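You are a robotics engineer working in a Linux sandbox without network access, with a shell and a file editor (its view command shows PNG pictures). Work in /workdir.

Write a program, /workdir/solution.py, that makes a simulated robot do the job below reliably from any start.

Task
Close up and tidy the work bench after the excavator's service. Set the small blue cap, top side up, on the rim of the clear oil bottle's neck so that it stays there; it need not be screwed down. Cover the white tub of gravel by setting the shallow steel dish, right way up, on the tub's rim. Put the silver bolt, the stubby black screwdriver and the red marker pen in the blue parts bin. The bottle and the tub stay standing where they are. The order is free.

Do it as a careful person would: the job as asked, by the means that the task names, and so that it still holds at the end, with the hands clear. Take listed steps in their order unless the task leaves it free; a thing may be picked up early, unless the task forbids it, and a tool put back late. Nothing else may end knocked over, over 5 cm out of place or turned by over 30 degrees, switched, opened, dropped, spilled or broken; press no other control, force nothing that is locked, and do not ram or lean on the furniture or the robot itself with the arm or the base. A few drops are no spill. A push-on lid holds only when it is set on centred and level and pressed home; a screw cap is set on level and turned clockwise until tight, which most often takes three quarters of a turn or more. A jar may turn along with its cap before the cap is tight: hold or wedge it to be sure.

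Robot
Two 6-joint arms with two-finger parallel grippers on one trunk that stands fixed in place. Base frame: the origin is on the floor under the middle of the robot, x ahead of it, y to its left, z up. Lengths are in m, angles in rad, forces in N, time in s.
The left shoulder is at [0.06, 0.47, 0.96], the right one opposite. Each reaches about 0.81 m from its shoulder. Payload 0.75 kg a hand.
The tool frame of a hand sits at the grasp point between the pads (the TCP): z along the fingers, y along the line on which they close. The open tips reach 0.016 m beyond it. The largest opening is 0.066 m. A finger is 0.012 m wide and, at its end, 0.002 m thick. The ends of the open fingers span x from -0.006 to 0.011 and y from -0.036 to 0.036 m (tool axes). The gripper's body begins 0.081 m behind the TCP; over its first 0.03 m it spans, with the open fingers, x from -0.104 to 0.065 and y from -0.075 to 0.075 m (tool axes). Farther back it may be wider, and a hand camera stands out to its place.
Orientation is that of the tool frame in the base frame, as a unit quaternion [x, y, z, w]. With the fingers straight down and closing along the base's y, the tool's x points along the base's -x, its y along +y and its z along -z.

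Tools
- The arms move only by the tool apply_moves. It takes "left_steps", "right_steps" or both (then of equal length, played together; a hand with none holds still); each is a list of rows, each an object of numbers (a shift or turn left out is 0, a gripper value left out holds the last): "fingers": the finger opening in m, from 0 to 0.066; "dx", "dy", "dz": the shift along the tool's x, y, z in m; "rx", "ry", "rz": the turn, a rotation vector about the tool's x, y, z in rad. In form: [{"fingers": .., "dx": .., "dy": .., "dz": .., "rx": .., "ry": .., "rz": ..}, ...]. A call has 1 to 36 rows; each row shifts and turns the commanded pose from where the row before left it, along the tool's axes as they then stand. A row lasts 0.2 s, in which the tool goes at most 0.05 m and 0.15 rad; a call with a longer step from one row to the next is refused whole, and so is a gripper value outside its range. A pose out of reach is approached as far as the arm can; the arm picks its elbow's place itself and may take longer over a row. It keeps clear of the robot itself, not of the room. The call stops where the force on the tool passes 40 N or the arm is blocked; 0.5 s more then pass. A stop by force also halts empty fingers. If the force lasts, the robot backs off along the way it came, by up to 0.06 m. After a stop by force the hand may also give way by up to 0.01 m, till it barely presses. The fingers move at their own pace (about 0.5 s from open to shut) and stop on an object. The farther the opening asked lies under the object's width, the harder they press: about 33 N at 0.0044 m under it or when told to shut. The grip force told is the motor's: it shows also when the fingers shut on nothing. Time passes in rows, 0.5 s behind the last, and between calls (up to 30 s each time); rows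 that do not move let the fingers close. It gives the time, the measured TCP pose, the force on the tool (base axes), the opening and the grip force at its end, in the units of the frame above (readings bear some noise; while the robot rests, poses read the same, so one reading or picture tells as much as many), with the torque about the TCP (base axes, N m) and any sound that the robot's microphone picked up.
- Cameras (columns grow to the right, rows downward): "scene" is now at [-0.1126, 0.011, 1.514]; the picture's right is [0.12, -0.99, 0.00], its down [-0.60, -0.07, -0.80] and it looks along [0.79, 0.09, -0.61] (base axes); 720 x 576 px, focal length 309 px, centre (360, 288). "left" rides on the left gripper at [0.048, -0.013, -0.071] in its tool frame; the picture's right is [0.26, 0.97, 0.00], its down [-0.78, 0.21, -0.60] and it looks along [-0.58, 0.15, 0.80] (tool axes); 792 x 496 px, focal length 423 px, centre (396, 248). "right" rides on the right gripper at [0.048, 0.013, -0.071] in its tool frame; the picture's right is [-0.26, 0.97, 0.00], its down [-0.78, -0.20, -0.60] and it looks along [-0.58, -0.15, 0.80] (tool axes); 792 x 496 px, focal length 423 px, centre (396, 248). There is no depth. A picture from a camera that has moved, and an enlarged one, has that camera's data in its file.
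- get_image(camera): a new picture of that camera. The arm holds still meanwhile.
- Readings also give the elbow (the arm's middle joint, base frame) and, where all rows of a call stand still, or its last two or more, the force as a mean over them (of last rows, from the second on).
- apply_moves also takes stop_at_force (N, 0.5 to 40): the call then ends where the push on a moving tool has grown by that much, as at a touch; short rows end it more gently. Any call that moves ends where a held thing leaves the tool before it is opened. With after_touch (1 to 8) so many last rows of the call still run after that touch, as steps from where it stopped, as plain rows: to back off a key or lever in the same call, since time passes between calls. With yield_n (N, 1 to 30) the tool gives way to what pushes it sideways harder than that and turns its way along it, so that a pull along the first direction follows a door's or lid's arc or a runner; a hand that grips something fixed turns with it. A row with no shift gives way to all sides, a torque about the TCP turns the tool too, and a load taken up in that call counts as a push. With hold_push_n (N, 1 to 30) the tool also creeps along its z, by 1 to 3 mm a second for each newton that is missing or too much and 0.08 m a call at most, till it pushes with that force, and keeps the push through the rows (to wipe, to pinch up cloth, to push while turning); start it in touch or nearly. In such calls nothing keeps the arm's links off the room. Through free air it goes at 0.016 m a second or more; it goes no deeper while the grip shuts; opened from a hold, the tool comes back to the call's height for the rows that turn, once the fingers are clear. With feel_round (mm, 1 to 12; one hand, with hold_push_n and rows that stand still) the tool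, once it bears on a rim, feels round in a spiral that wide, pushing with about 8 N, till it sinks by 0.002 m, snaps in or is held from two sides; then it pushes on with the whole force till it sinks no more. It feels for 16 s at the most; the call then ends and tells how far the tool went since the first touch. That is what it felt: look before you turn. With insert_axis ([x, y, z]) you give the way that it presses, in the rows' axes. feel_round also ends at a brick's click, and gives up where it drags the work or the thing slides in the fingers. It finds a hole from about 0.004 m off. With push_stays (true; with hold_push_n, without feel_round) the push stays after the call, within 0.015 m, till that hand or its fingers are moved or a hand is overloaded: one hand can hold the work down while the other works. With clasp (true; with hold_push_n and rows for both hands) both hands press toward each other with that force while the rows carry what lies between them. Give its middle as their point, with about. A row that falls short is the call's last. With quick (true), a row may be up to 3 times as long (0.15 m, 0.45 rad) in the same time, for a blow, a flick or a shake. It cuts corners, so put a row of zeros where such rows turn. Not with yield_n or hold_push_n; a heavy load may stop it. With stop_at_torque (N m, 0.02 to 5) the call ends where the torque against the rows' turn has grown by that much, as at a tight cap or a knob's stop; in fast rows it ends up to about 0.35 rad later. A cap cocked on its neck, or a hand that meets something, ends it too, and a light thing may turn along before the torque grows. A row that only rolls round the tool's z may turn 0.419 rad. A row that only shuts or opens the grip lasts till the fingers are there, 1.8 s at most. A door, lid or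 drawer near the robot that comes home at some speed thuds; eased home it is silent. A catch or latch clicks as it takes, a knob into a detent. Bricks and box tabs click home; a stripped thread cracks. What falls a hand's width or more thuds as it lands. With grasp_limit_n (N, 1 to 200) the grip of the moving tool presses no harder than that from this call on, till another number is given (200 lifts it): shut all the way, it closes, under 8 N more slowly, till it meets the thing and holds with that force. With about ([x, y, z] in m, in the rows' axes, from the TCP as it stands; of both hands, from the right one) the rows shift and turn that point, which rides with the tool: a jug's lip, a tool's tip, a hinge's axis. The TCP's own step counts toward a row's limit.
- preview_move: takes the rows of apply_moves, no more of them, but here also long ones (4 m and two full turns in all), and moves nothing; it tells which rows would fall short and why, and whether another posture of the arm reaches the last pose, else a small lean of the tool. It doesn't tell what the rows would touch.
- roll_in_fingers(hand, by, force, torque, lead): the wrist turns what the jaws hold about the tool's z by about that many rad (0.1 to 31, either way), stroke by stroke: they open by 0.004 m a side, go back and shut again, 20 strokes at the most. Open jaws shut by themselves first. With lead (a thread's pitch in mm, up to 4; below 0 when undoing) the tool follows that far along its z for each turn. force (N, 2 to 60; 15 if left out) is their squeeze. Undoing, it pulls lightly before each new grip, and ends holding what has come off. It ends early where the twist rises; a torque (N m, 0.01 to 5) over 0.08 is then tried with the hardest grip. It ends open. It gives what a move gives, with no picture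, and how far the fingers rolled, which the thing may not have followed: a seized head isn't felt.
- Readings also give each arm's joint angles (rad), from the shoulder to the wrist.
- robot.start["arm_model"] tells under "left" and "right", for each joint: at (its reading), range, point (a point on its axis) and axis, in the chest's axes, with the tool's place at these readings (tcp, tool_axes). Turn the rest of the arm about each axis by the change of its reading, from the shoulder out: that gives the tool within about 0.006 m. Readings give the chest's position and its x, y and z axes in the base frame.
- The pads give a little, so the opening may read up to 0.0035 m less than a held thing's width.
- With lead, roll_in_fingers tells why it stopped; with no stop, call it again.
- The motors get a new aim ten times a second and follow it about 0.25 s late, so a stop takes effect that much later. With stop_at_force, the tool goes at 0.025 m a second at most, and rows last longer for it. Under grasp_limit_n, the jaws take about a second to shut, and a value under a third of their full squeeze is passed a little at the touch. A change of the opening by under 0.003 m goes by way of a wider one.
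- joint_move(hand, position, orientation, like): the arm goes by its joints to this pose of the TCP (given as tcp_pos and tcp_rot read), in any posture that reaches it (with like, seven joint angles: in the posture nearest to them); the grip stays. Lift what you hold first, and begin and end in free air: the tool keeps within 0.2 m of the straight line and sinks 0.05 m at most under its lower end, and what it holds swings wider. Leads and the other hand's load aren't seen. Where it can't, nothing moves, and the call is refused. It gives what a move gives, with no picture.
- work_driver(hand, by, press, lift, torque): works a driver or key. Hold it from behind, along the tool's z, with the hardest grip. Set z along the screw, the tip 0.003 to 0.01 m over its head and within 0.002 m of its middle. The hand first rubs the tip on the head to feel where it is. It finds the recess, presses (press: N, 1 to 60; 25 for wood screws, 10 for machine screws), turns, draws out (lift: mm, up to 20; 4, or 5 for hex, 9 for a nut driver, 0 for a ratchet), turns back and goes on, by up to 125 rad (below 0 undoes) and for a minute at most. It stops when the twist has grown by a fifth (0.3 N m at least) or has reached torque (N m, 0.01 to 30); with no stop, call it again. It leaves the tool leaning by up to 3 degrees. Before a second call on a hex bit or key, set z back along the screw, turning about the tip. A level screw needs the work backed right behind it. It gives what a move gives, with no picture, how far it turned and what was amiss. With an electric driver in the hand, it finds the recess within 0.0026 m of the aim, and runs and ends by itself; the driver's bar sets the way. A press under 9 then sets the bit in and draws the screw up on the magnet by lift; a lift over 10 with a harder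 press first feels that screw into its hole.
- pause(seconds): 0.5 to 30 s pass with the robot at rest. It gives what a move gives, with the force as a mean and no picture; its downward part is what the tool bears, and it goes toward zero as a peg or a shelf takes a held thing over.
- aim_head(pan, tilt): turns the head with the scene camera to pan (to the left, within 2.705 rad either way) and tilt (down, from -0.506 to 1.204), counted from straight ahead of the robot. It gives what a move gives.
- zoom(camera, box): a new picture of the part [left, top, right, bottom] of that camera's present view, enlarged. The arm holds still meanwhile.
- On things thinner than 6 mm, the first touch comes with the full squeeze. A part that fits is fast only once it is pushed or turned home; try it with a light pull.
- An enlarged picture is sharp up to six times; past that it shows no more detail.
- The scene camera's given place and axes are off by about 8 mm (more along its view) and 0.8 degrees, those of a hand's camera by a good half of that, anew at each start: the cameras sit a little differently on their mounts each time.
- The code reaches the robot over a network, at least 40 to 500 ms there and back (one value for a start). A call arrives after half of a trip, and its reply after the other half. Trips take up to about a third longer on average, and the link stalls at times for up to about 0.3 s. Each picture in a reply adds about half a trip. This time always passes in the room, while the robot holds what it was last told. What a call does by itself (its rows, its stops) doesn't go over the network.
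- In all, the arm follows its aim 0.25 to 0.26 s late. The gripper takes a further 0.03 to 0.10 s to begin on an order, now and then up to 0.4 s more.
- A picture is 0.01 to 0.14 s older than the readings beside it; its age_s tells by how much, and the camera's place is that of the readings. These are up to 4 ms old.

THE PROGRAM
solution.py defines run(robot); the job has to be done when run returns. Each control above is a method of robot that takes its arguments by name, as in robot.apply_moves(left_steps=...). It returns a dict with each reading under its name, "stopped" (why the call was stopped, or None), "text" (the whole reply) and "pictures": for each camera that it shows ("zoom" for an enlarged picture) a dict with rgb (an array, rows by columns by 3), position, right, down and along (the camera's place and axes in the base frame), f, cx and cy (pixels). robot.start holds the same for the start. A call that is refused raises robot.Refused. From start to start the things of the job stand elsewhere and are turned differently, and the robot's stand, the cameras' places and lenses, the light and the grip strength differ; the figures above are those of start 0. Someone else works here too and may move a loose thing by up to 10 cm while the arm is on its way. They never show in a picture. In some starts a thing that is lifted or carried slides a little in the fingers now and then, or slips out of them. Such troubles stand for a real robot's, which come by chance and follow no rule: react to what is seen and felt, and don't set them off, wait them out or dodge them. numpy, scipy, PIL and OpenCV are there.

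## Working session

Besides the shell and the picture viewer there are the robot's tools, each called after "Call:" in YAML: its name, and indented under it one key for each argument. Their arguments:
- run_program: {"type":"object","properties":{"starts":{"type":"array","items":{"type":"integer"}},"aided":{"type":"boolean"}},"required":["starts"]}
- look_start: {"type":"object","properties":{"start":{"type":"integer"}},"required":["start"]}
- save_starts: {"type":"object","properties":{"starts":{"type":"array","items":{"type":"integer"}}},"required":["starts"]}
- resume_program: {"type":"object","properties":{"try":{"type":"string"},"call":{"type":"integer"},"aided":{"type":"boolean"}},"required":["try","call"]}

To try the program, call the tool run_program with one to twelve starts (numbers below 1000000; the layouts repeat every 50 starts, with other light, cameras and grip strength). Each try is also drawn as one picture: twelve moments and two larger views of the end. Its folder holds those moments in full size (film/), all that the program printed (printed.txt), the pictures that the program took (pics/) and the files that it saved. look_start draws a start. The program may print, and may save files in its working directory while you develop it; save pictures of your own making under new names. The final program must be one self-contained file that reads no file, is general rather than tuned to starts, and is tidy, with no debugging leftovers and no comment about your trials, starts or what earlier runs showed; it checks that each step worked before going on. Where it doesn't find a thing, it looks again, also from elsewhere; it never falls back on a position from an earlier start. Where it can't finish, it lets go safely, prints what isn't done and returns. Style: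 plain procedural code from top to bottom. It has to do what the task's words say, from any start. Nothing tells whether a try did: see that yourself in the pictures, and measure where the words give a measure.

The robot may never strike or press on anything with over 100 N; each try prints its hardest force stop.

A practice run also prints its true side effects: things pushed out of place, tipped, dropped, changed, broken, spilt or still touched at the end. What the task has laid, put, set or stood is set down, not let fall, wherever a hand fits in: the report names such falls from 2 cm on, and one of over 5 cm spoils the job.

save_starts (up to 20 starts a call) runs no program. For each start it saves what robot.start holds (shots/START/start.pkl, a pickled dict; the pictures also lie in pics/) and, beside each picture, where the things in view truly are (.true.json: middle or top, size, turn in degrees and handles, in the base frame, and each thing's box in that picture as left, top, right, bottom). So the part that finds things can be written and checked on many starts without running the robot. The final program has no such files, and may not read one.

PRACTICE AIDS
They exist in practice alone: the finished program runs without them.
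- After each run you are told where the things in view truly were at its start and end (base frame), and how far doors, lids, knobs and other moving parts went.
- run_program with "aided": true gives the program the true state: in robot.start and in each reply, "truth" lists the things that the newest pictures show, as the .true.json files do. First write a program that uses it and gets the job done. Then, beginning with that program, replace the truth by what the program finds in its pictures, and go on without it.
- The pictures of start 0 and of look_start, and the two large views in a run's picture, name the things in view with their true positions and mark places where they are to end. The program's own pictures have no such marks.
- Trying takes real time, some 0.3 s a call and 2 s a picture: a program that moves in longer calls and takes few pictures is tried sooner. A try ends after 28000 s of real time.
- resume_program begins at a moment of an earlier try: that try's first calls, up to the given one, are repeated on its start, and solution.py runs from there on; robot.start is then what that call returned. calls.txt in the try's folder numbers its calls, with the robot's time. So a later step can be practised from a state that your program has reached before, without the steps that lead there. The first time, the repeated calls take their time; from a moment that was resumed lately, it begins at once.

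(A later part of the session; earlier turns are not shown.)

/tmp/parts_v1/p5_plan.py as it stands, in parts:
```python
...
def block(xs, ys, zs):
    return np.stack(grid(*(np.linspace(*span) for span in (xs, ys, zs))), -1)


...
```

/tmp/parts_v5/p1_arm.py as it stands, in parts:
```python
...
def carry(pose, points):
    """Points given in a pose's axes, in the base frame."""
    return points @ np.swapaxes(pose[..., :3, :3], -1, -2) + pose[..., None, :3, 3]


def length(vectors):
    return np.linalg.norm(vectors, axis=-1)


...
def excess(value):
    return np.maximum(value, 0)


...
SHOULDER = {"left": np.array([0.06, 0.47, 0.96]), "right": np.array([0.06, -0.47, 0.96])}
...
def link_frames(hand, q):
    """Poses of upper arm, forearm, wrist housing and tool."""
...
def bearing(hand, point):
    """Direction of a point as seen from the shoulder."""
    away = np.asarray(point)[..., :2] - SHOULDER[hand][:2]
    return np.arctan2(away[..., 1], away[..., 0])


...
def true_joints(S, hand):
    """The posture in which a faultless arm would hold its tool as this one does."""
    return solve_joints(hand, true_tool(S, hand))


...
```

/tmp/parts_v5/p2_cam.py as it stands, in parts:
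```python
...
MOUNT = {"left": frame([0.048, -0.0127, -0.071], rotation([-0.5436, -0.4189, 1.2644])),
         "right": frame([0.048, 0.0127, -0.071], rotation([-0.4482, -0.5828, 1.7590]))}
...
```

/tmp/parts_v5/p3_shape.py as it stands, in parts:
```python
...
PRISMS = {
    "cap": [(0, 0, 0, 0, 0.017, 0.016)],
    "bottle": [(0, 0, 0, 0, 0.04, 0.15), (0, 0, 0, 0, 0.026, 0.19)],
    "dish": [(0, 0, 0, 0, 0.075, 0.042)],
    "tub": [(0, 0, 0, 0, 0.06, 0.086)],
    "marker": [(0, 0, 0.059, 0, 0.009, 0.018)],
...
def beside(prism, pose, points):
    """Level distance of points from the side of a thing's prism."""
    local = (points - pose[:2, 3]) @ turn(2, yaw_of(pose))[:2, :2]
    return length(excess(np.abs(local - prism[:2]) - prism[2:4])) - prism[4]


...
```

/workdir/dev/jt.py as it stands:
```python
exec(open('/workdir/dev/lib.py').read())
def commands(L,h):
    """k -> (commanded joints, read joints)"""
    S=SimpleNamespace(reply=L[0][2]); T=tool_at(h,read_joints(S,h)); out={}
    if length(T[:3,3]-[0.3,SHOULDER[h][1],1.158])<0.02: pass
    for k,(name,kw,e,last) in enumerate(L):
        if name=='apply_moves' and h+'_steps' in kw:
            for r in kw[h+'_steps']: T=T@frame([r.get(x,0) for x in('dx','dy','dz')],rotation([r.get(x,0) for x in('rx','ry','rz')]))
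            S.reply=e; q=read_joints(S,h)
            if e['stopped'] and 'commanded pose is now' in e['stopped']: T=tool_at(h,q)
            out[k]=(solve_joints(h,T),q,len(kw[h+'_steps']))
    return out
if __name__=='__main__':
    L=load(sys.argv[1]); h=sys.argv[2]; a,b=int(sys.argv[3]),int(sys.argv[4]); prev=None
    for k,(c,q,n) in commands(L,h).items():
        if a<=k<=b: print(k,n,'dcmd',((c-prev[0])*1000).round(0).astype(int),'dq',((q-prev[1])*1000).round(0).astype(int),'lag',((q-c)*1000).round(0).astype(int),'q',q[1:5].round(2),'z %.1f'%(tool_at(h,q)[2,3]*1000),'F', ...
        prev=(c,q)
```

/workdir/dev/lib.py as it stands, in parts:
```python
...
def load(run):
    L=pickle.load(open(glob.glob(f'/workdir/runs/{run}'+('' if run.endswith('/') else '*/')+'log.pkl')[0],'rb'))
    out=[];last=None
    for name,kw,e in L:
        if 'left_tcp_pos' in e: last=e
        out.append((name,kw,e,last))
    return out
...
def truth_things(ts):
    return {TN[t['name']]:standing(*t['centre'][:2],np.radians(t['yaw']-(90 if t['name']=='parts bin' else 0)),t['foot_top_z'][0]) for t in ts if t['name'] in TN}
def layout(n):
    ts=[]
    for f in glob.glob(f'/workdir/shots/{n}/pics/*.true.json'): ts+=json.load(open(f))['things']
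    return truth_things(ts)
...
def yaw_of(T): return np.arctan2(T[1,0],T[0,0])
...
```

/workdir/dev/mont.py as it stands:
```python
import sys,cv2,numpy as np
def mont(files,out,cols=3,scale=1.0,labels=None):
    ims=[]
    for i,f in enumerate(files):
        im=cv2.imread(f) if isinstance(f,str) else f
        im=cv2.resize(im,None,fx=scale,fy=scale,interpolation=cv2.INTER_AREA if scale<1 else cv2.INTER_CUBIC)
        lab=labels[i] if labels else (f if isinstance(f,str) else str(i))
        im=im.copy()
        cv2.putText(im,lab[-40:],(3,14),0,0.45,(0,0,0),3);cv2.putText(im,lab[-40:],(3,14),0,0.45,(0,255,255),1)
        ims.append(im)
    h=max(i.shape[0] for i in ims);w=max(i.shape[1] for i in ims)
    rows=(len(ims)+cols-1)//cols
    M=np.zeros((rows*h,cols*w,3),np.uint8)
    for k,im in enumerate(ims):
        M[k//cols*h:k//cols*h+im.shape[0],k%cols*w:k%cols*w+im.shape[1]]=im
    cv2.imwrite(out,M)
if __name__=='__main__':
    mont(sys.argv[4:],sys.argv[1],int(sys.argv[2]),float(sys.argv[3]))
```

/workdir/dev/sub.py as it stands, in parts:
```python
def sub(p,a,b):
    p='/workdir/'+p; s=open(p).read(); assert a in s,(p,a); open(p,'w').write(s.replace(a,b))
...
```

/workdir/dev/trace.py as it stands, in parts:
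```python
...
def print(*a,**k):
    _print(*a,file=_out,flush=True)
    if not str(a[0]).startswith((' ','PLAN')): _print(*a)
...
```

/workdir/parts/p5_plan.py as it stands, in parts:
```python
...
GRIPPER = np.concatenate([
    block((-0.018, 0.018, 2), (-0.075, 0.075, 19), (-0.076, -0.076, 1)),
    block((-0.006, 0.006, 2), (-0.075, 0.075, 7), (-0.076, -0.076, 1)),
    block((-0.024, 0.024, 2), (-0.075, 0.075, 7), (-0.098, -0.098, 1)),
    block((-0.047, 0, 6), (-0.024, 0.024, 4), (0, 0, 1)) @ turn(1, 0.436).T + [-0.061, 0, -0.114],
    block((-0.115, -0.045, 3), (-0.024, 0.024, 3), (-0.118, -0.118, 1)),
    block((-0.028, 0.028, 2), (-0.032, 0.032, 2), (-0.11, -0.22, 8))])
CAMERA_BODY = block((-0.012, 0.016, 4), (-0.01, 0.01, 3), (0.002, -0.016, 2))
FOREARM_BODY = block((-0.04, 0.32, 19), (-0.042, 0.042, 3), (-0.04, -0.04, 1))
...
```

```bash
cd /workdir && python3 - <<'E'
exec(open('/workdir/dev/lib.py').read())
import matplotlib
run='021_start52/'
L=load(run); cal=pickle.load(open(f'/workdir/runs/{run}cal.pkl','rb'))
T={}
for e in L[:119]: T.update(truth_things(e[2].get('truth') or []))
st=pickle.loads(pickle.load(open(f'/workdir/runs/{run}states.pkl','rb'))[86])
B=st['things']['bin']; print(B[:3,3],yaw_of(B))
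for k in (114,118,171):
    S=SimpleNamespace(reply=L[k][3],calibration=cal)
    q=true_joints(S,'left'); _,fore,_,tool=link_frames('left',q)
    print(k,q.round(2),(np.linalg.inv(B)@tool).round(3)[:3],L[k][3]['left_ft_force'],L[k][3]['left_ft_torque'])
    for nm,pose,pts in(('grip',tool,GRIPPER),('cam',tool,CAMERA_BODY+MOUNT['left'][:3,3]),('fore',fore,FOREARM_BODY)):
        P=carry(pose,pts); best=[]
        for pr in PRISMS['bin']:
            side=beside(pr,B,P[:,:2]); d=np.hypot(excess(side),excess(P[:,2]-0.9-pr[5])); i=d.argmin(); best.append((round(d[i]*1000,1),pts[i].round(3).tolist()))
        print('   ',nm,min(best))
E
python3 dev/jt.py 021_start52/ left 110 119; ls runs/021_start52/film | head -20
```

```text
111 3 dcmd [ 0 43 -3  0  1  0] dq [ 0 38  7  1 -3 -1] lag [ 1  3 -3  5  6 -4] q [0.95 0.48 0.17 1.13] z 961.7 F [-18.9, 9.8, -1.6]
112 3 dcmd [0 7 0 0 0 0] dq [  0  14 -28   0  16   3] lag [  1  10 -31   4  22  -1] q [0.96 0.46 0.17 1.15] z 961.5 F [-12.6, 7.7, 3.5]
113 3 dcmd [0 7 0 0 0 0] dq [ -2  10 -17   4   7  -3] lag [  0  12 -49   8  29  -4] q [0.97 0.44 0.17 1.15] z 961.2 F [-26.6, 11.6, 1.2]
114 3 dcmd [0 7 0 0 0 0] dq [  2  -9  18  -5 -18  -2] lag [  2  -4 -30   3  10  -6] q [0.96 0.46 0.17 1.13] z 961.9 F [17.9, -9.4, 19.6]
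115 2 dcmd [ 0  0  0  0 20  0] dq [-1 -1  0  0 22 -2] lag [  1  -5 -30   4  12  -7] q [0.96 0.46 0.17 1.16] z 960.2 F [-21.7, 10.2, 5.4]
116 2 dcmd [  0   0   0   9 -10   0] dq [  0  -2   5   0 -15   1] lag [  1  -8 -24  -5   7  -6] q [0.96 0.46 0.17 1.14] z 961.2 F [21.8, -11.1, 19.3]
117 3 dcmd [0 9 0 0 0 0] dq [ 0 -2  4  2 -1  0] lag [  1 -18 -21  -3   6  -6] q [0.96 0.47 0.17 1.14] z 961.2 F [-11.0, 5.0, 10.0]
118 3 dcmd [0 9 0 0 0 0] dq [  0   9 -17   3   7  -2] lag [  1 -18 -38   0  13  -8] q [0.97 0.45 0.17 1.15] z 961.3 F [-18.1, 9.9, 11.3]
119 6 dcmd [   0 -108   -4   -1    2    0] dq [ -1 -22   8  -2   5  12] lag [  0  68 -26  -1  17   3] q [0.95 0.46 0.17 1.15] z 972.7 F [19.2, -10.0, -2.9]
00_0s.png
01_25s.png
02_54s.png
03_115s.png
04_148s.png
05_193s.png
06_227s.png
07_283s.png
08_359s.png
09_459s.png
10_572s.png
11_704s.pngTraceback (most recent call last):
  File "<stdin>", line 2, in <module>
ModuleNotFoundError: No module named 'matplotlib'
```

```bash
cd /workdir && cat > dev/near.py <<'E'
exec(open('/workdir/dev/lib.py').read())
run=sys.argv[1]; hand=sys.argv[2]
L=load(run); cal=pickle.load(open(f'/workdir/runs/{run}cal.pkl','rb'))
sts=pickle.load(open(f'/workdir/runs/{run}states.pkl','rb'))
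for k in map(int,sys.argv[3].split(',')):
    B=pickle.loads(sts[max(i for i in sts if i<=k)])['things']['bin']
    S=SimpleNamespace(reply=L[k][3],calibration=cal)
    q=true_joints(S,hand); _,fore,_,tool=link_frames(hand,q)
    print(k,q.round(2),(np.linalg.inv(B)@tool).round(3)[:3].tolist(),L[k][3][hand+'_ft_force'],L[k][3][hand+'_ft_torque'])
    for nm,pose,pts in(('grip',tool,GRIPPER),('cam',tool,CAMERA_BODY+MOUNT[hand][:3,3]),('fore',fore,FOREARM_BODY)):
        P=carry(pose,pts); best=[]
        for pr in PRISMS['bin']:
            side=beside(pr,B,P[:,:2]); d=np.hypot(excess(side),excess(P[:,2]-0.9-pr[5])); i=d.argmin(); best.append((round(d[i]*1000,1),pts[i].round(3).tolist(),carry(np.linalg.inv(B),P[i][None]).round(3).tolist()))
        print('   ',nm,min(best))
E
python3 dev/near.py 021_start52/ left 111,118,171
```

```text
111 [-0.46  0.92  0.55  0.23  1.09  2.7 ] [[-0.025, 1.0, 0.01, -0.019], [0.813, 0.015, 0.581, 0.021], [0.581, 0.023, -0.814, 0.062]] [-18.9, 9.8, -1.6] [-0.07, 0.04, -0.02]
    grip (np.float64(10.7), [-0.028, -0.032, -0.11], [[-0.051, -0.066, 0.135]])
    cam (np.float64(48.6), [0.064, -0.023, -0.069], [[-0.044, 0.033, 0.155]])
    fore (np.float64(60.0), [0.3, 0.042, -0.04], [[-0.058, -0.076, 0.185]])
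118 [-0.46  0.93  0.52  0.23  1.11  2.7 ] [[-0.03, 1.0, 0.004, -0.019], [0.813, 0.023, 0.582, 0.023], [0.581, 0.021, -0.814, 0.062]] [-18.1, 9.9, 11.3] [-0.15, 1.42, -0.06]
    grip (np.float64(10.0), [-0.045, 0.024, -0.118], [[0.005, -0.082, 0.132]])
    cam (np.float64(47.3), [0.064, -0.003, -0.069], [[-0.024, 0.034, 0.155]])
    fore (np.float64(59.7), [0.3, 0.042, -0.04], [[-0.058, -0.074, 0.185]])
171 [-0.46  0.93  0.52  0.23  1.11  2.71] [[-0.021, 1.0, 0.005, -0.02], [0.817, 0.014, 0.576, 0.022], [0.576, 0.016, -0.817, 0.061]] [-21.9, 11.1, 15.4] [-0.14, 1.4, -0.21]
    grip (np.float64(10.5), [-0.045, 0.024, -0.118], [[0.004, -0.083, 0.132]])
    cam (np.float64(47.1), [0.064, -0.003, -0.069], [[-0.025, 0.034, 0.154]])
    fore (np.float64(59.8), [0.3, 0.042, -0.04], [[-0.059, -0.074, 0.185]])
```

```bash
cd /workdir && cat dev/plan_all.py; ls shots | tr '\n' ' '; python3 - <<'E'
exec(open('/workdir/dev/lib.py').read())
for n in range(40):
    try: T=layout(n)
    except Exception as e: continue
    if 'bin' in T:
        B=T['bin']; d=length(B[:2,3]-SHOULDER['left'][:2]); a=np.degrees(yaw_of(B)-bearing('left',B[:3,3]))
        print(n,'%.2f %d'%(d,(a+180)%360-180),end=' | ')
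E
```

```text
exec(open('/workdir/dev/lib.py').read())
import time
def clearance(S,plan,T,gap):
    """smallest distance of gripper points from the bin's walls"""
    pts=np.r_[GRIPPER,CAMERA_BODY+MOUNT[plan.hand][:3,3],np.concatenate([finger_points(FINGER_EDGES,s,gap) for s in(-1,1)]),carry(np.linalg.inv(plan.hold),surface_points(plan.name))]
    p=carry(T,pts); B=S.things['bin']
    return min(np.hypot(excess(beside(pr,B,p[:,:2])),excess(p[:,2]-B[2,3]-pr[5])).min() for pr in PRISMS['bin'])
names=sys.argv[2].split(',') if len(sys.argv)>2 else list(GOALS)
for n in eval(sys.argv[1]):
    things=layout(n)
    if len(things)<8: print(n,'missing',set(TN.values())-set(things)); 
    S=SimpleNamespace(things=things,detours=dict.fromkeys(GOALS,0),sources=dict(things),failures={h:[] for h in HANDS})
    cam=camera_of(pickle.load(open(f'/workdir/shots/{n}/start.pkl','rb'))['pictures']['scene'])
    X=cell_points(SimpleNamespace(corner=MAP_CORNER),np.stack(np.meshgrid(np.arange(MAP_SHAPE[1]),np.arange(MAP_SHAPE[0])),-1))
    bench=(X[...,0]>min(T[0,3] for T in things.values())-0.03)&(np.abs(X[...,1])<0.6)
    S.map=SimpleNamespace(camera=cam,bare=bench,bench=bench)
    B=things['bin']; out='%2d bin %.2f %.2f %4d r %.2f|'%(n,B[0,3],B[1,3],np.degrees(yaw_of(B)),length(B[:2,3]-SHOULDER['left'][:2]))
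    for name in names:
        if name not in things or GOALS[name] not in things: continue
        p=choose_transfer(S,name); first=p
        if p.goal=='bench' and p.cost<1e3:
            S.things[name]=p.target; S.detours[name]+=1; p=choose_transfer(S,name)
        q0=joints_for(first.hand,S.sources[name]@first.grip); q1=joints_for(p.hand,p.target@p.hold)
        out+=' %s%s %s%4.1f e%.2f/%.2f'%(name[:2],'*' if first is not p else ' ',p.hand[0],min(p.cost,99),q0[2],q1[2])
        if name in RODS: out+=' f%2.0f c%2.0f|'%(1000*fall_height(name,'bin',p.target),1000*clearance(S,p,p.target@p.hold,GRIPS[name].opening))
        S.things[name]=standing(*p.target[:2,3],yaw_of(p.target),SEAT_Z[p.goal])
    print(out,"p%.1f"%first.numbers[2],flush=True)
0 1 10 11 12 13 14 15 16 17 18 19 2 20 21 22 23 24 25 26 27 28 29 3 30 31 32 33 34 35 36 37 38 39 4 5 6 7 8 9 0 0.45 29 | 1 0.44 19 | 2 0.68 -69 | 3 0.40 38 | 4 0.41 -150 | 5 0.57 -151 | 6 0.38 122 | 7 0.42 -152 | 8 0.51 -10 | 9 0.54 38 | 10 0.51 18 | 11 0.57 -136 | 12 0.51 -161 | 13 0.52 -150 | 14 0.49 -154 | 15 0.54 116 | 16 0.52 -161 | 17 0.61 -143 | 18 0.41 178 | 19 0.51 -146 | 20 0.45 11 | 21 0.56 33 | 22 0.51 -162 | 23 0.54 5 | 24 0.52 -149 | 25 0.50 -165 | 26 0.46 0 | 27 0.46 52 | 28 0.60 13 | 29 0.58 -169 | 30 0.55 15 | 31 0.39 25 | 32 0.49 0 | 33 0.60 22 | 34 0.50 22 | 35 0.42 31 | 36 0.60 13 | 37 0.52 35 | 38 0.63 34 | 39 0.45 16 | 
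```

```bash
cd /workdir && python3 dev/plan_all.py "[2,6,15,27,38,9,17]" marker,screwdriver,bolt > /tmp/a.txt & 
cd /workdir && sleep 3 && python3 - <<'E'
exec(open('/workdir/dev/sub.py').read())
sub('parts/p5_plan.py','''    block((-0.115, -0.045, 3), (-0.024, 0.024, 3), (-0.118, -0.118, 1)),
''','''    block((-0.052, -0.03, 4), (-0.024, 0.024, 3), (-0.108, -0.108, 1)),
    block((-0.115, -0.045, 3), (-0.024, 0.024, 3), (-0.118, -0.118, 1)),
''')
E
python3 dev/plan_all.py "[2,6,15,27,38,9,17]" marker,screwdriver,bolt > /tmp/b.txt; wait; paste -d'\n' /tmp/a.txt /tmp/b.txt
```

```text
 2 bin 0.67 0.18  -95 r 0.68| ma  l21.0 e1.96/0.61 f34 c 7| sc  l18.0 e1.39/0.60 f26 c 6| bo  l21.0 e0.83/0.95 f15 c 4| p0.7
 2 bin 0.67 0.18  -95 r 0.68| ma  l24.7 e1.97/0.54 f37 c 7| sc  l18.8 e1.37/0.87 f13 c 4| bo  l20.3 e0.86/0.86 f11 c 5| p0.7
 6 bin 0.43 0.36  105 r 0.38| ma  l 4.6 e2.02/1.83 f 6 c 8| sc  l 1.2 e1.04/1.89 f 7 c19| bo  l 2.3 e1.20/1.84 f 9 c10| p-0.0
 6 bin 0.43 0.36  105 r 0.38| ma  l 4.6 e2.02/1.83 f 6 c 8| sc  l 1.2 e1.10/1.88 f 7 c20| bo  l 2.3 e1.37/1.86 f 9 c12| p-0.2
15 bin 0.54 0.22   89 r 0.54| ma  l 3.9 e1.23/0.87 f16 c11| sc  l 2.6 e1.13/1.28 f 4 c12| bo  l 6.4 e0.81/1.11 f13 c12| p-0.4
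15 bin 0.54 0.22   89 r 0.54| ma  l 3.9 e1.23/0.87 f16 c11| sc  l 2.8 e1.13/1.20 f 7 c11| bo  l 6.1 e0.78/1.15 f 7 c15| p-0.4
27 bin 0.48 0.27   26 r 0.46| ma  l 7.7 e1.70/1.30 f13 c 8| sc  l16.8 e0.76/1.19 f23 c13| bo  l 1.7 e0.86/1.42 f13 c18| p-0.2
27 bin 0.48 0.27   26 r 0.46| ma  l 6.0 e1.90/1.61 f15 c 6| sc  l13.4 e0.84/1.36 f 9 c 8| bo  l 1.3 e0.87/1.33 f 8 c17| p-0.2
38 bin 0.67 0.33   22 r 0.63| ma  l12.9 e1.38/0.70 f22 c 7| sc  l 5.7 e1.79/0.81 f12 c 7| bo  l 4.3 e0.88/0.81 f14 c11| p-0.4
38 bin 0.67 0.33   22 r 0.63| ma  l11.0 e1.25/0.68 f17 c 9| sc  l 4.2 e1.39/0.89 f16 c12| bo  l 9.7 e0.78/0.72 f18 c 8| p-0.4
 9 bin 0.49 0.15    1 r 0.54| ma  l 4.4 e2.09/0.99 f 3 c 6| sc  l 2.1 e1.38/1.21 f 4 c11| bo  l 9.7 e0.67/1.17 f14 c18| p-0.8
 9 bin 0.49 0.15    1 r 0.54| ma  l 4.4 e2.09/0.99 f 3 c 6| sc  l 2.4 e1.35/0.96 f 9 c11| bo  l10.4 e0.68/1.28 f11 c11| p-0.8
17 bin 0.63 0.24 -166 r 0.61| ma  l 3.3 e1.78/0.89 f14 c11| sc  l 2.3 e1.08/0.93 f 8 c12| bo  l 4.7 e0.80/0.95 f11 c11| p-0.7
17 bin 0.63 0.24 -166 r 0.61| ma  l 3.3 e1.78/0.89 f14 c11| sc  l 2.3 e1.07/0.91 f 6 c11| bo  l 4.7 e0.80/0.95 f11 c11| p-0.7
```

```bash
cd /workdir && cat parts/p*.py > /tmp/clean.py && python3 - <<'E'
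import ast,re,collections
src=open('/tmp/clean.py').read(); t=ast.parse(src)
names=[]
for n in t.body:
    if isinstance(n,(ast.FunctionDef,ast.ClassDef)): names.append(n.name)
    if isinstance(n,ast.Assign):
        for x in ast.walk(n.targets[0]):
            if isinstance(x,ast.Name): names.append(x.id)
    if isinstance(n,(ast.Import,ast.ImportFrom)): names+=[a.asname or a.name for a in n.names]
use=collections.Counter(x.id for x in ast.walk(t) if isinstance(x,ast.Name) and isinstance(x.ctx,ast.Load))
print('unused',[n for n in names if not use[n]])
print('dups',[n for n,c in collections.Counter(names).items() if c>1])
top=set(names)
for f in ast.walk(t):
    if isinstance(f,ast.FunctionDef):
        st={x.id for x in ast.walk(f) if isinstance(x,ast.Name) and isinstance(x.ctx,ast.Store)}|{a.arg for a in f.args.args}
        ld={x.id for x in ast.walk(f) if isinstance(x,ast.Name) and isinstance(x.ctx,ast.Load)}
        if st-ld-{'_'}: print('unused local',f.name,st-ld-{'_'})
        if st&top: print('shadows',f.name,st&top)
L=src.split('\n'); print(len(L),[sum(len(l)>k for l in L) for k in (100,110,120,130,140)])
E
which black ruff flake8 pycodestyle yapf autopep8 2>/dev/null
```

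```text
unused []
dups []
shadows ring {'lift'}
shadows outline {'look', 'run'}
shadows turn_bin_round {'others'}
shadows plan_way {'travel'}
shadows passage {'travel'}
1756 [180, 88, 33, 9, 0]
```

```bash
cd /workdir && awk 'length>120 {print FILENAME":"FNR": "$0}' parts/p*.py | sed 's/parts\///'
```

```text
p1_arm.py:254:         return (carry(tool_at(hand, at_height(hand, q, target[2, 3])), point[None]) - carry(target, point[None]))[..., 0, :2]
p2_cam.py:185:     S.map = SimpleNamespace(grain=grain, bare=bare, bench=morph(bench, cv2.MORPH_DILATE, 15), corner=MAP_CORNER, camera=view.camera)
p2_cam.py:189:     rows, columns = np.moveaxis(np.clip((MAP_CORNER - points[..., :2]) / CELL, 0, np.subtract(MAP_SHAPE, 1)).astype(int), -1, 0)
p3_shape.py:15:     "screwdriver": [(-0.0475, 0.012), (-0.035, 0.0165), (-0.015, 0.0165), (0.005, 0.013), (0.025, 0.003), (0.0475, 0.003)],
p4_find.py:11:     return SimpleNamespace(paint=paint, solid=len(rings) > 1, points=np.concatenate([ring(name, 48, *r) for r in rings]))
p4_find.py:74:         # A vessel's inner lines show only through its opening, which is its first part, and the outer ones only beside it.
p4_find.py:86:     view = SimpleNamespace(hand=shot.hand, camera=true_camera(S, shot), tone=tones(blur(shot.rgb, 0.6)), seen=shot.seen, bench=None)
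p4_find.py:122:         layer[1:-1, 1:-1] = blur(cv2.dilate(clearness * facing, np.ones((2 * spread - 1,) * 2)), 0.5 * spread) + 0 * tone[..., 0]
p4_find.py:130:     inside, outside = (tones_at(view, points) @ np.float32(PAINTS[PARTS[name][0].paint][:3]) for points in (levels, around))
p4_find.py:154:         on, off = (scale * project(view.camera, carry(poses[groups == group], p)) for p in (points, points + 0.001 * normals))
p4_find.py:189:         points, normals, offsets, profiles = edge_profiles(view, name, pose, np.abs(freedom[:, :3]).max() + 2 * STEP[name])
p4_find.py:201:         best = minimize(lambda tried: cost(tried[None])[0], numbers, method="SLSQP", options={"eps": 0.002, "ftol": 1e-6})
p4_track.py:10: LOOSENESS = {"cap": np.array([0.008, 0.002, 0.006, 0.08, 0.2, 0.08]), "dish": np.array([0.002, 0.001, 0.006, 0.08, 0.2, 0.03])}
p4_track.py:79:         fits = [fit_pose(clear, name, guess, bench_freedom(name)) for guess in (*guesses, *rough_poses(clear, name, near, 6))]
p4_track.py:102:         floor = np.stack(grid(*(np.arange(-half, half, STEP[rod]) for half in BIN_INSIDE), [SEAT_Z["bin"] - BENCH_Z]), -1)
p4_track.py:115:     fits = [fit_pose(clear, name, shifted(seat, 0.005 * tilt.any() * UP) @ frame([0, 0, 0], rotation(tilt)), freedom) for tilt in tilts]
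p4_track.py:137:                  for slide, pivot in zip(*grid(np.array([0, 0.2, 0.4, 0.6]) * size_of(name)[2], [-0.6, -0.3, 0, 0.3, 0.6]))]
p5_plan.py:60:     rows, columns = (np.clip((points[..., k] - np.float32(FLOOR_CORNER[k])) / FLOOR_CELL, 0, FLOOR_SHAPE[k] - 1).astype(np.int32)
p5_plan.py:110:     return SimpleNamespace(grip=standing(along, 0, angle, 0) @ square, hold=standing(along, 0, angle - skew, 0) @ square,
p5_plan.py:111:                            opening=opening, cost=12 * np.abs(skew) + 4 * np.abs(bank) + 15 * bank ** 2 + 10 * seen_edge_on)
p5_plan.py:177:     things = {other: shifted(pose, -0.012 * UP * (support(S, other) == "bin")) for other, pose in others(S, name).items()}
p5_plan.py:220:         return joints_for(hand, goal_poses(S, name, goal, numbers[:, 5:11]) @ grips_for(name, numbers[:, :5]).hold).sum(1)
p5_plan.py:223:         return sum(((joints_for(arm, tool) + before_grip(arm, tool)).sum(1) for _, arm, tool, _ in gripping(numbers)), numbers[:, 0])
p5_plan.py:285:         return sum(grip_cost(S, "bin", space, hand, end @ grips.grip, grips.opening) for end in (pose, shifted(pose, shift)))
p5_plan.py:301:         return goal_cost(S, space, plan.hand, plan.name, plan.goal, plan.hold, numbers) + 1 - np.cos(numbers[:, 2] - plan.numbers[7])
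p5_plan.py:338:     space, screens = free_space(S.things), height_map(others(S, goal, *[name for name in GOALS if support(S, name) == goal]), False)
p5_plan.py:345:         pixels = np.clip(project(camera, carry(np.linalg.inv(tool), points)) + 300, 0, np.subtract(depth.shape[::-1], 1)).astype(int)
p6_job.py:51:         for points in (carry(upper, UPPER_ARM_BOX), carry(fore, FOREARM_BOX), carry(tool, GRIPPER), carry(tool, fingers),
p6_job.py:231:             seated = any(lower(S, hand, centre_cap(S, plan, inward) - 0.006, 0.004) < 0.0025 for inward in (0.001, 0.002, 0))
p6_job.py:293:     if plan.cost > BLOCKED or cost_among(S, name, {**S.things, "bin": shifted(S.things["bin"], plan.shift)}) > 0.7 * min(cost, BLOCKED):
p6_job.py:317:         if may_wait and plan.cost > EASY and (plan.cost > TIGHT or cost_among(S, name, all_else_done(S, name)) < 0.7 * plan.cost):
p6_job.py:329:     S = SimpleNamespace(robot=robot, reply=robot.start, lag={hand: np.zeros(6) for hand in HANDS}, held=None, load=NO_LOAD,
p6_job.py:331:                         things={}, sources={}, detours=dict.fromkeys(GOALS, 0), failures={hand: [] for hand in HANDS}, bin_slid=False)
```

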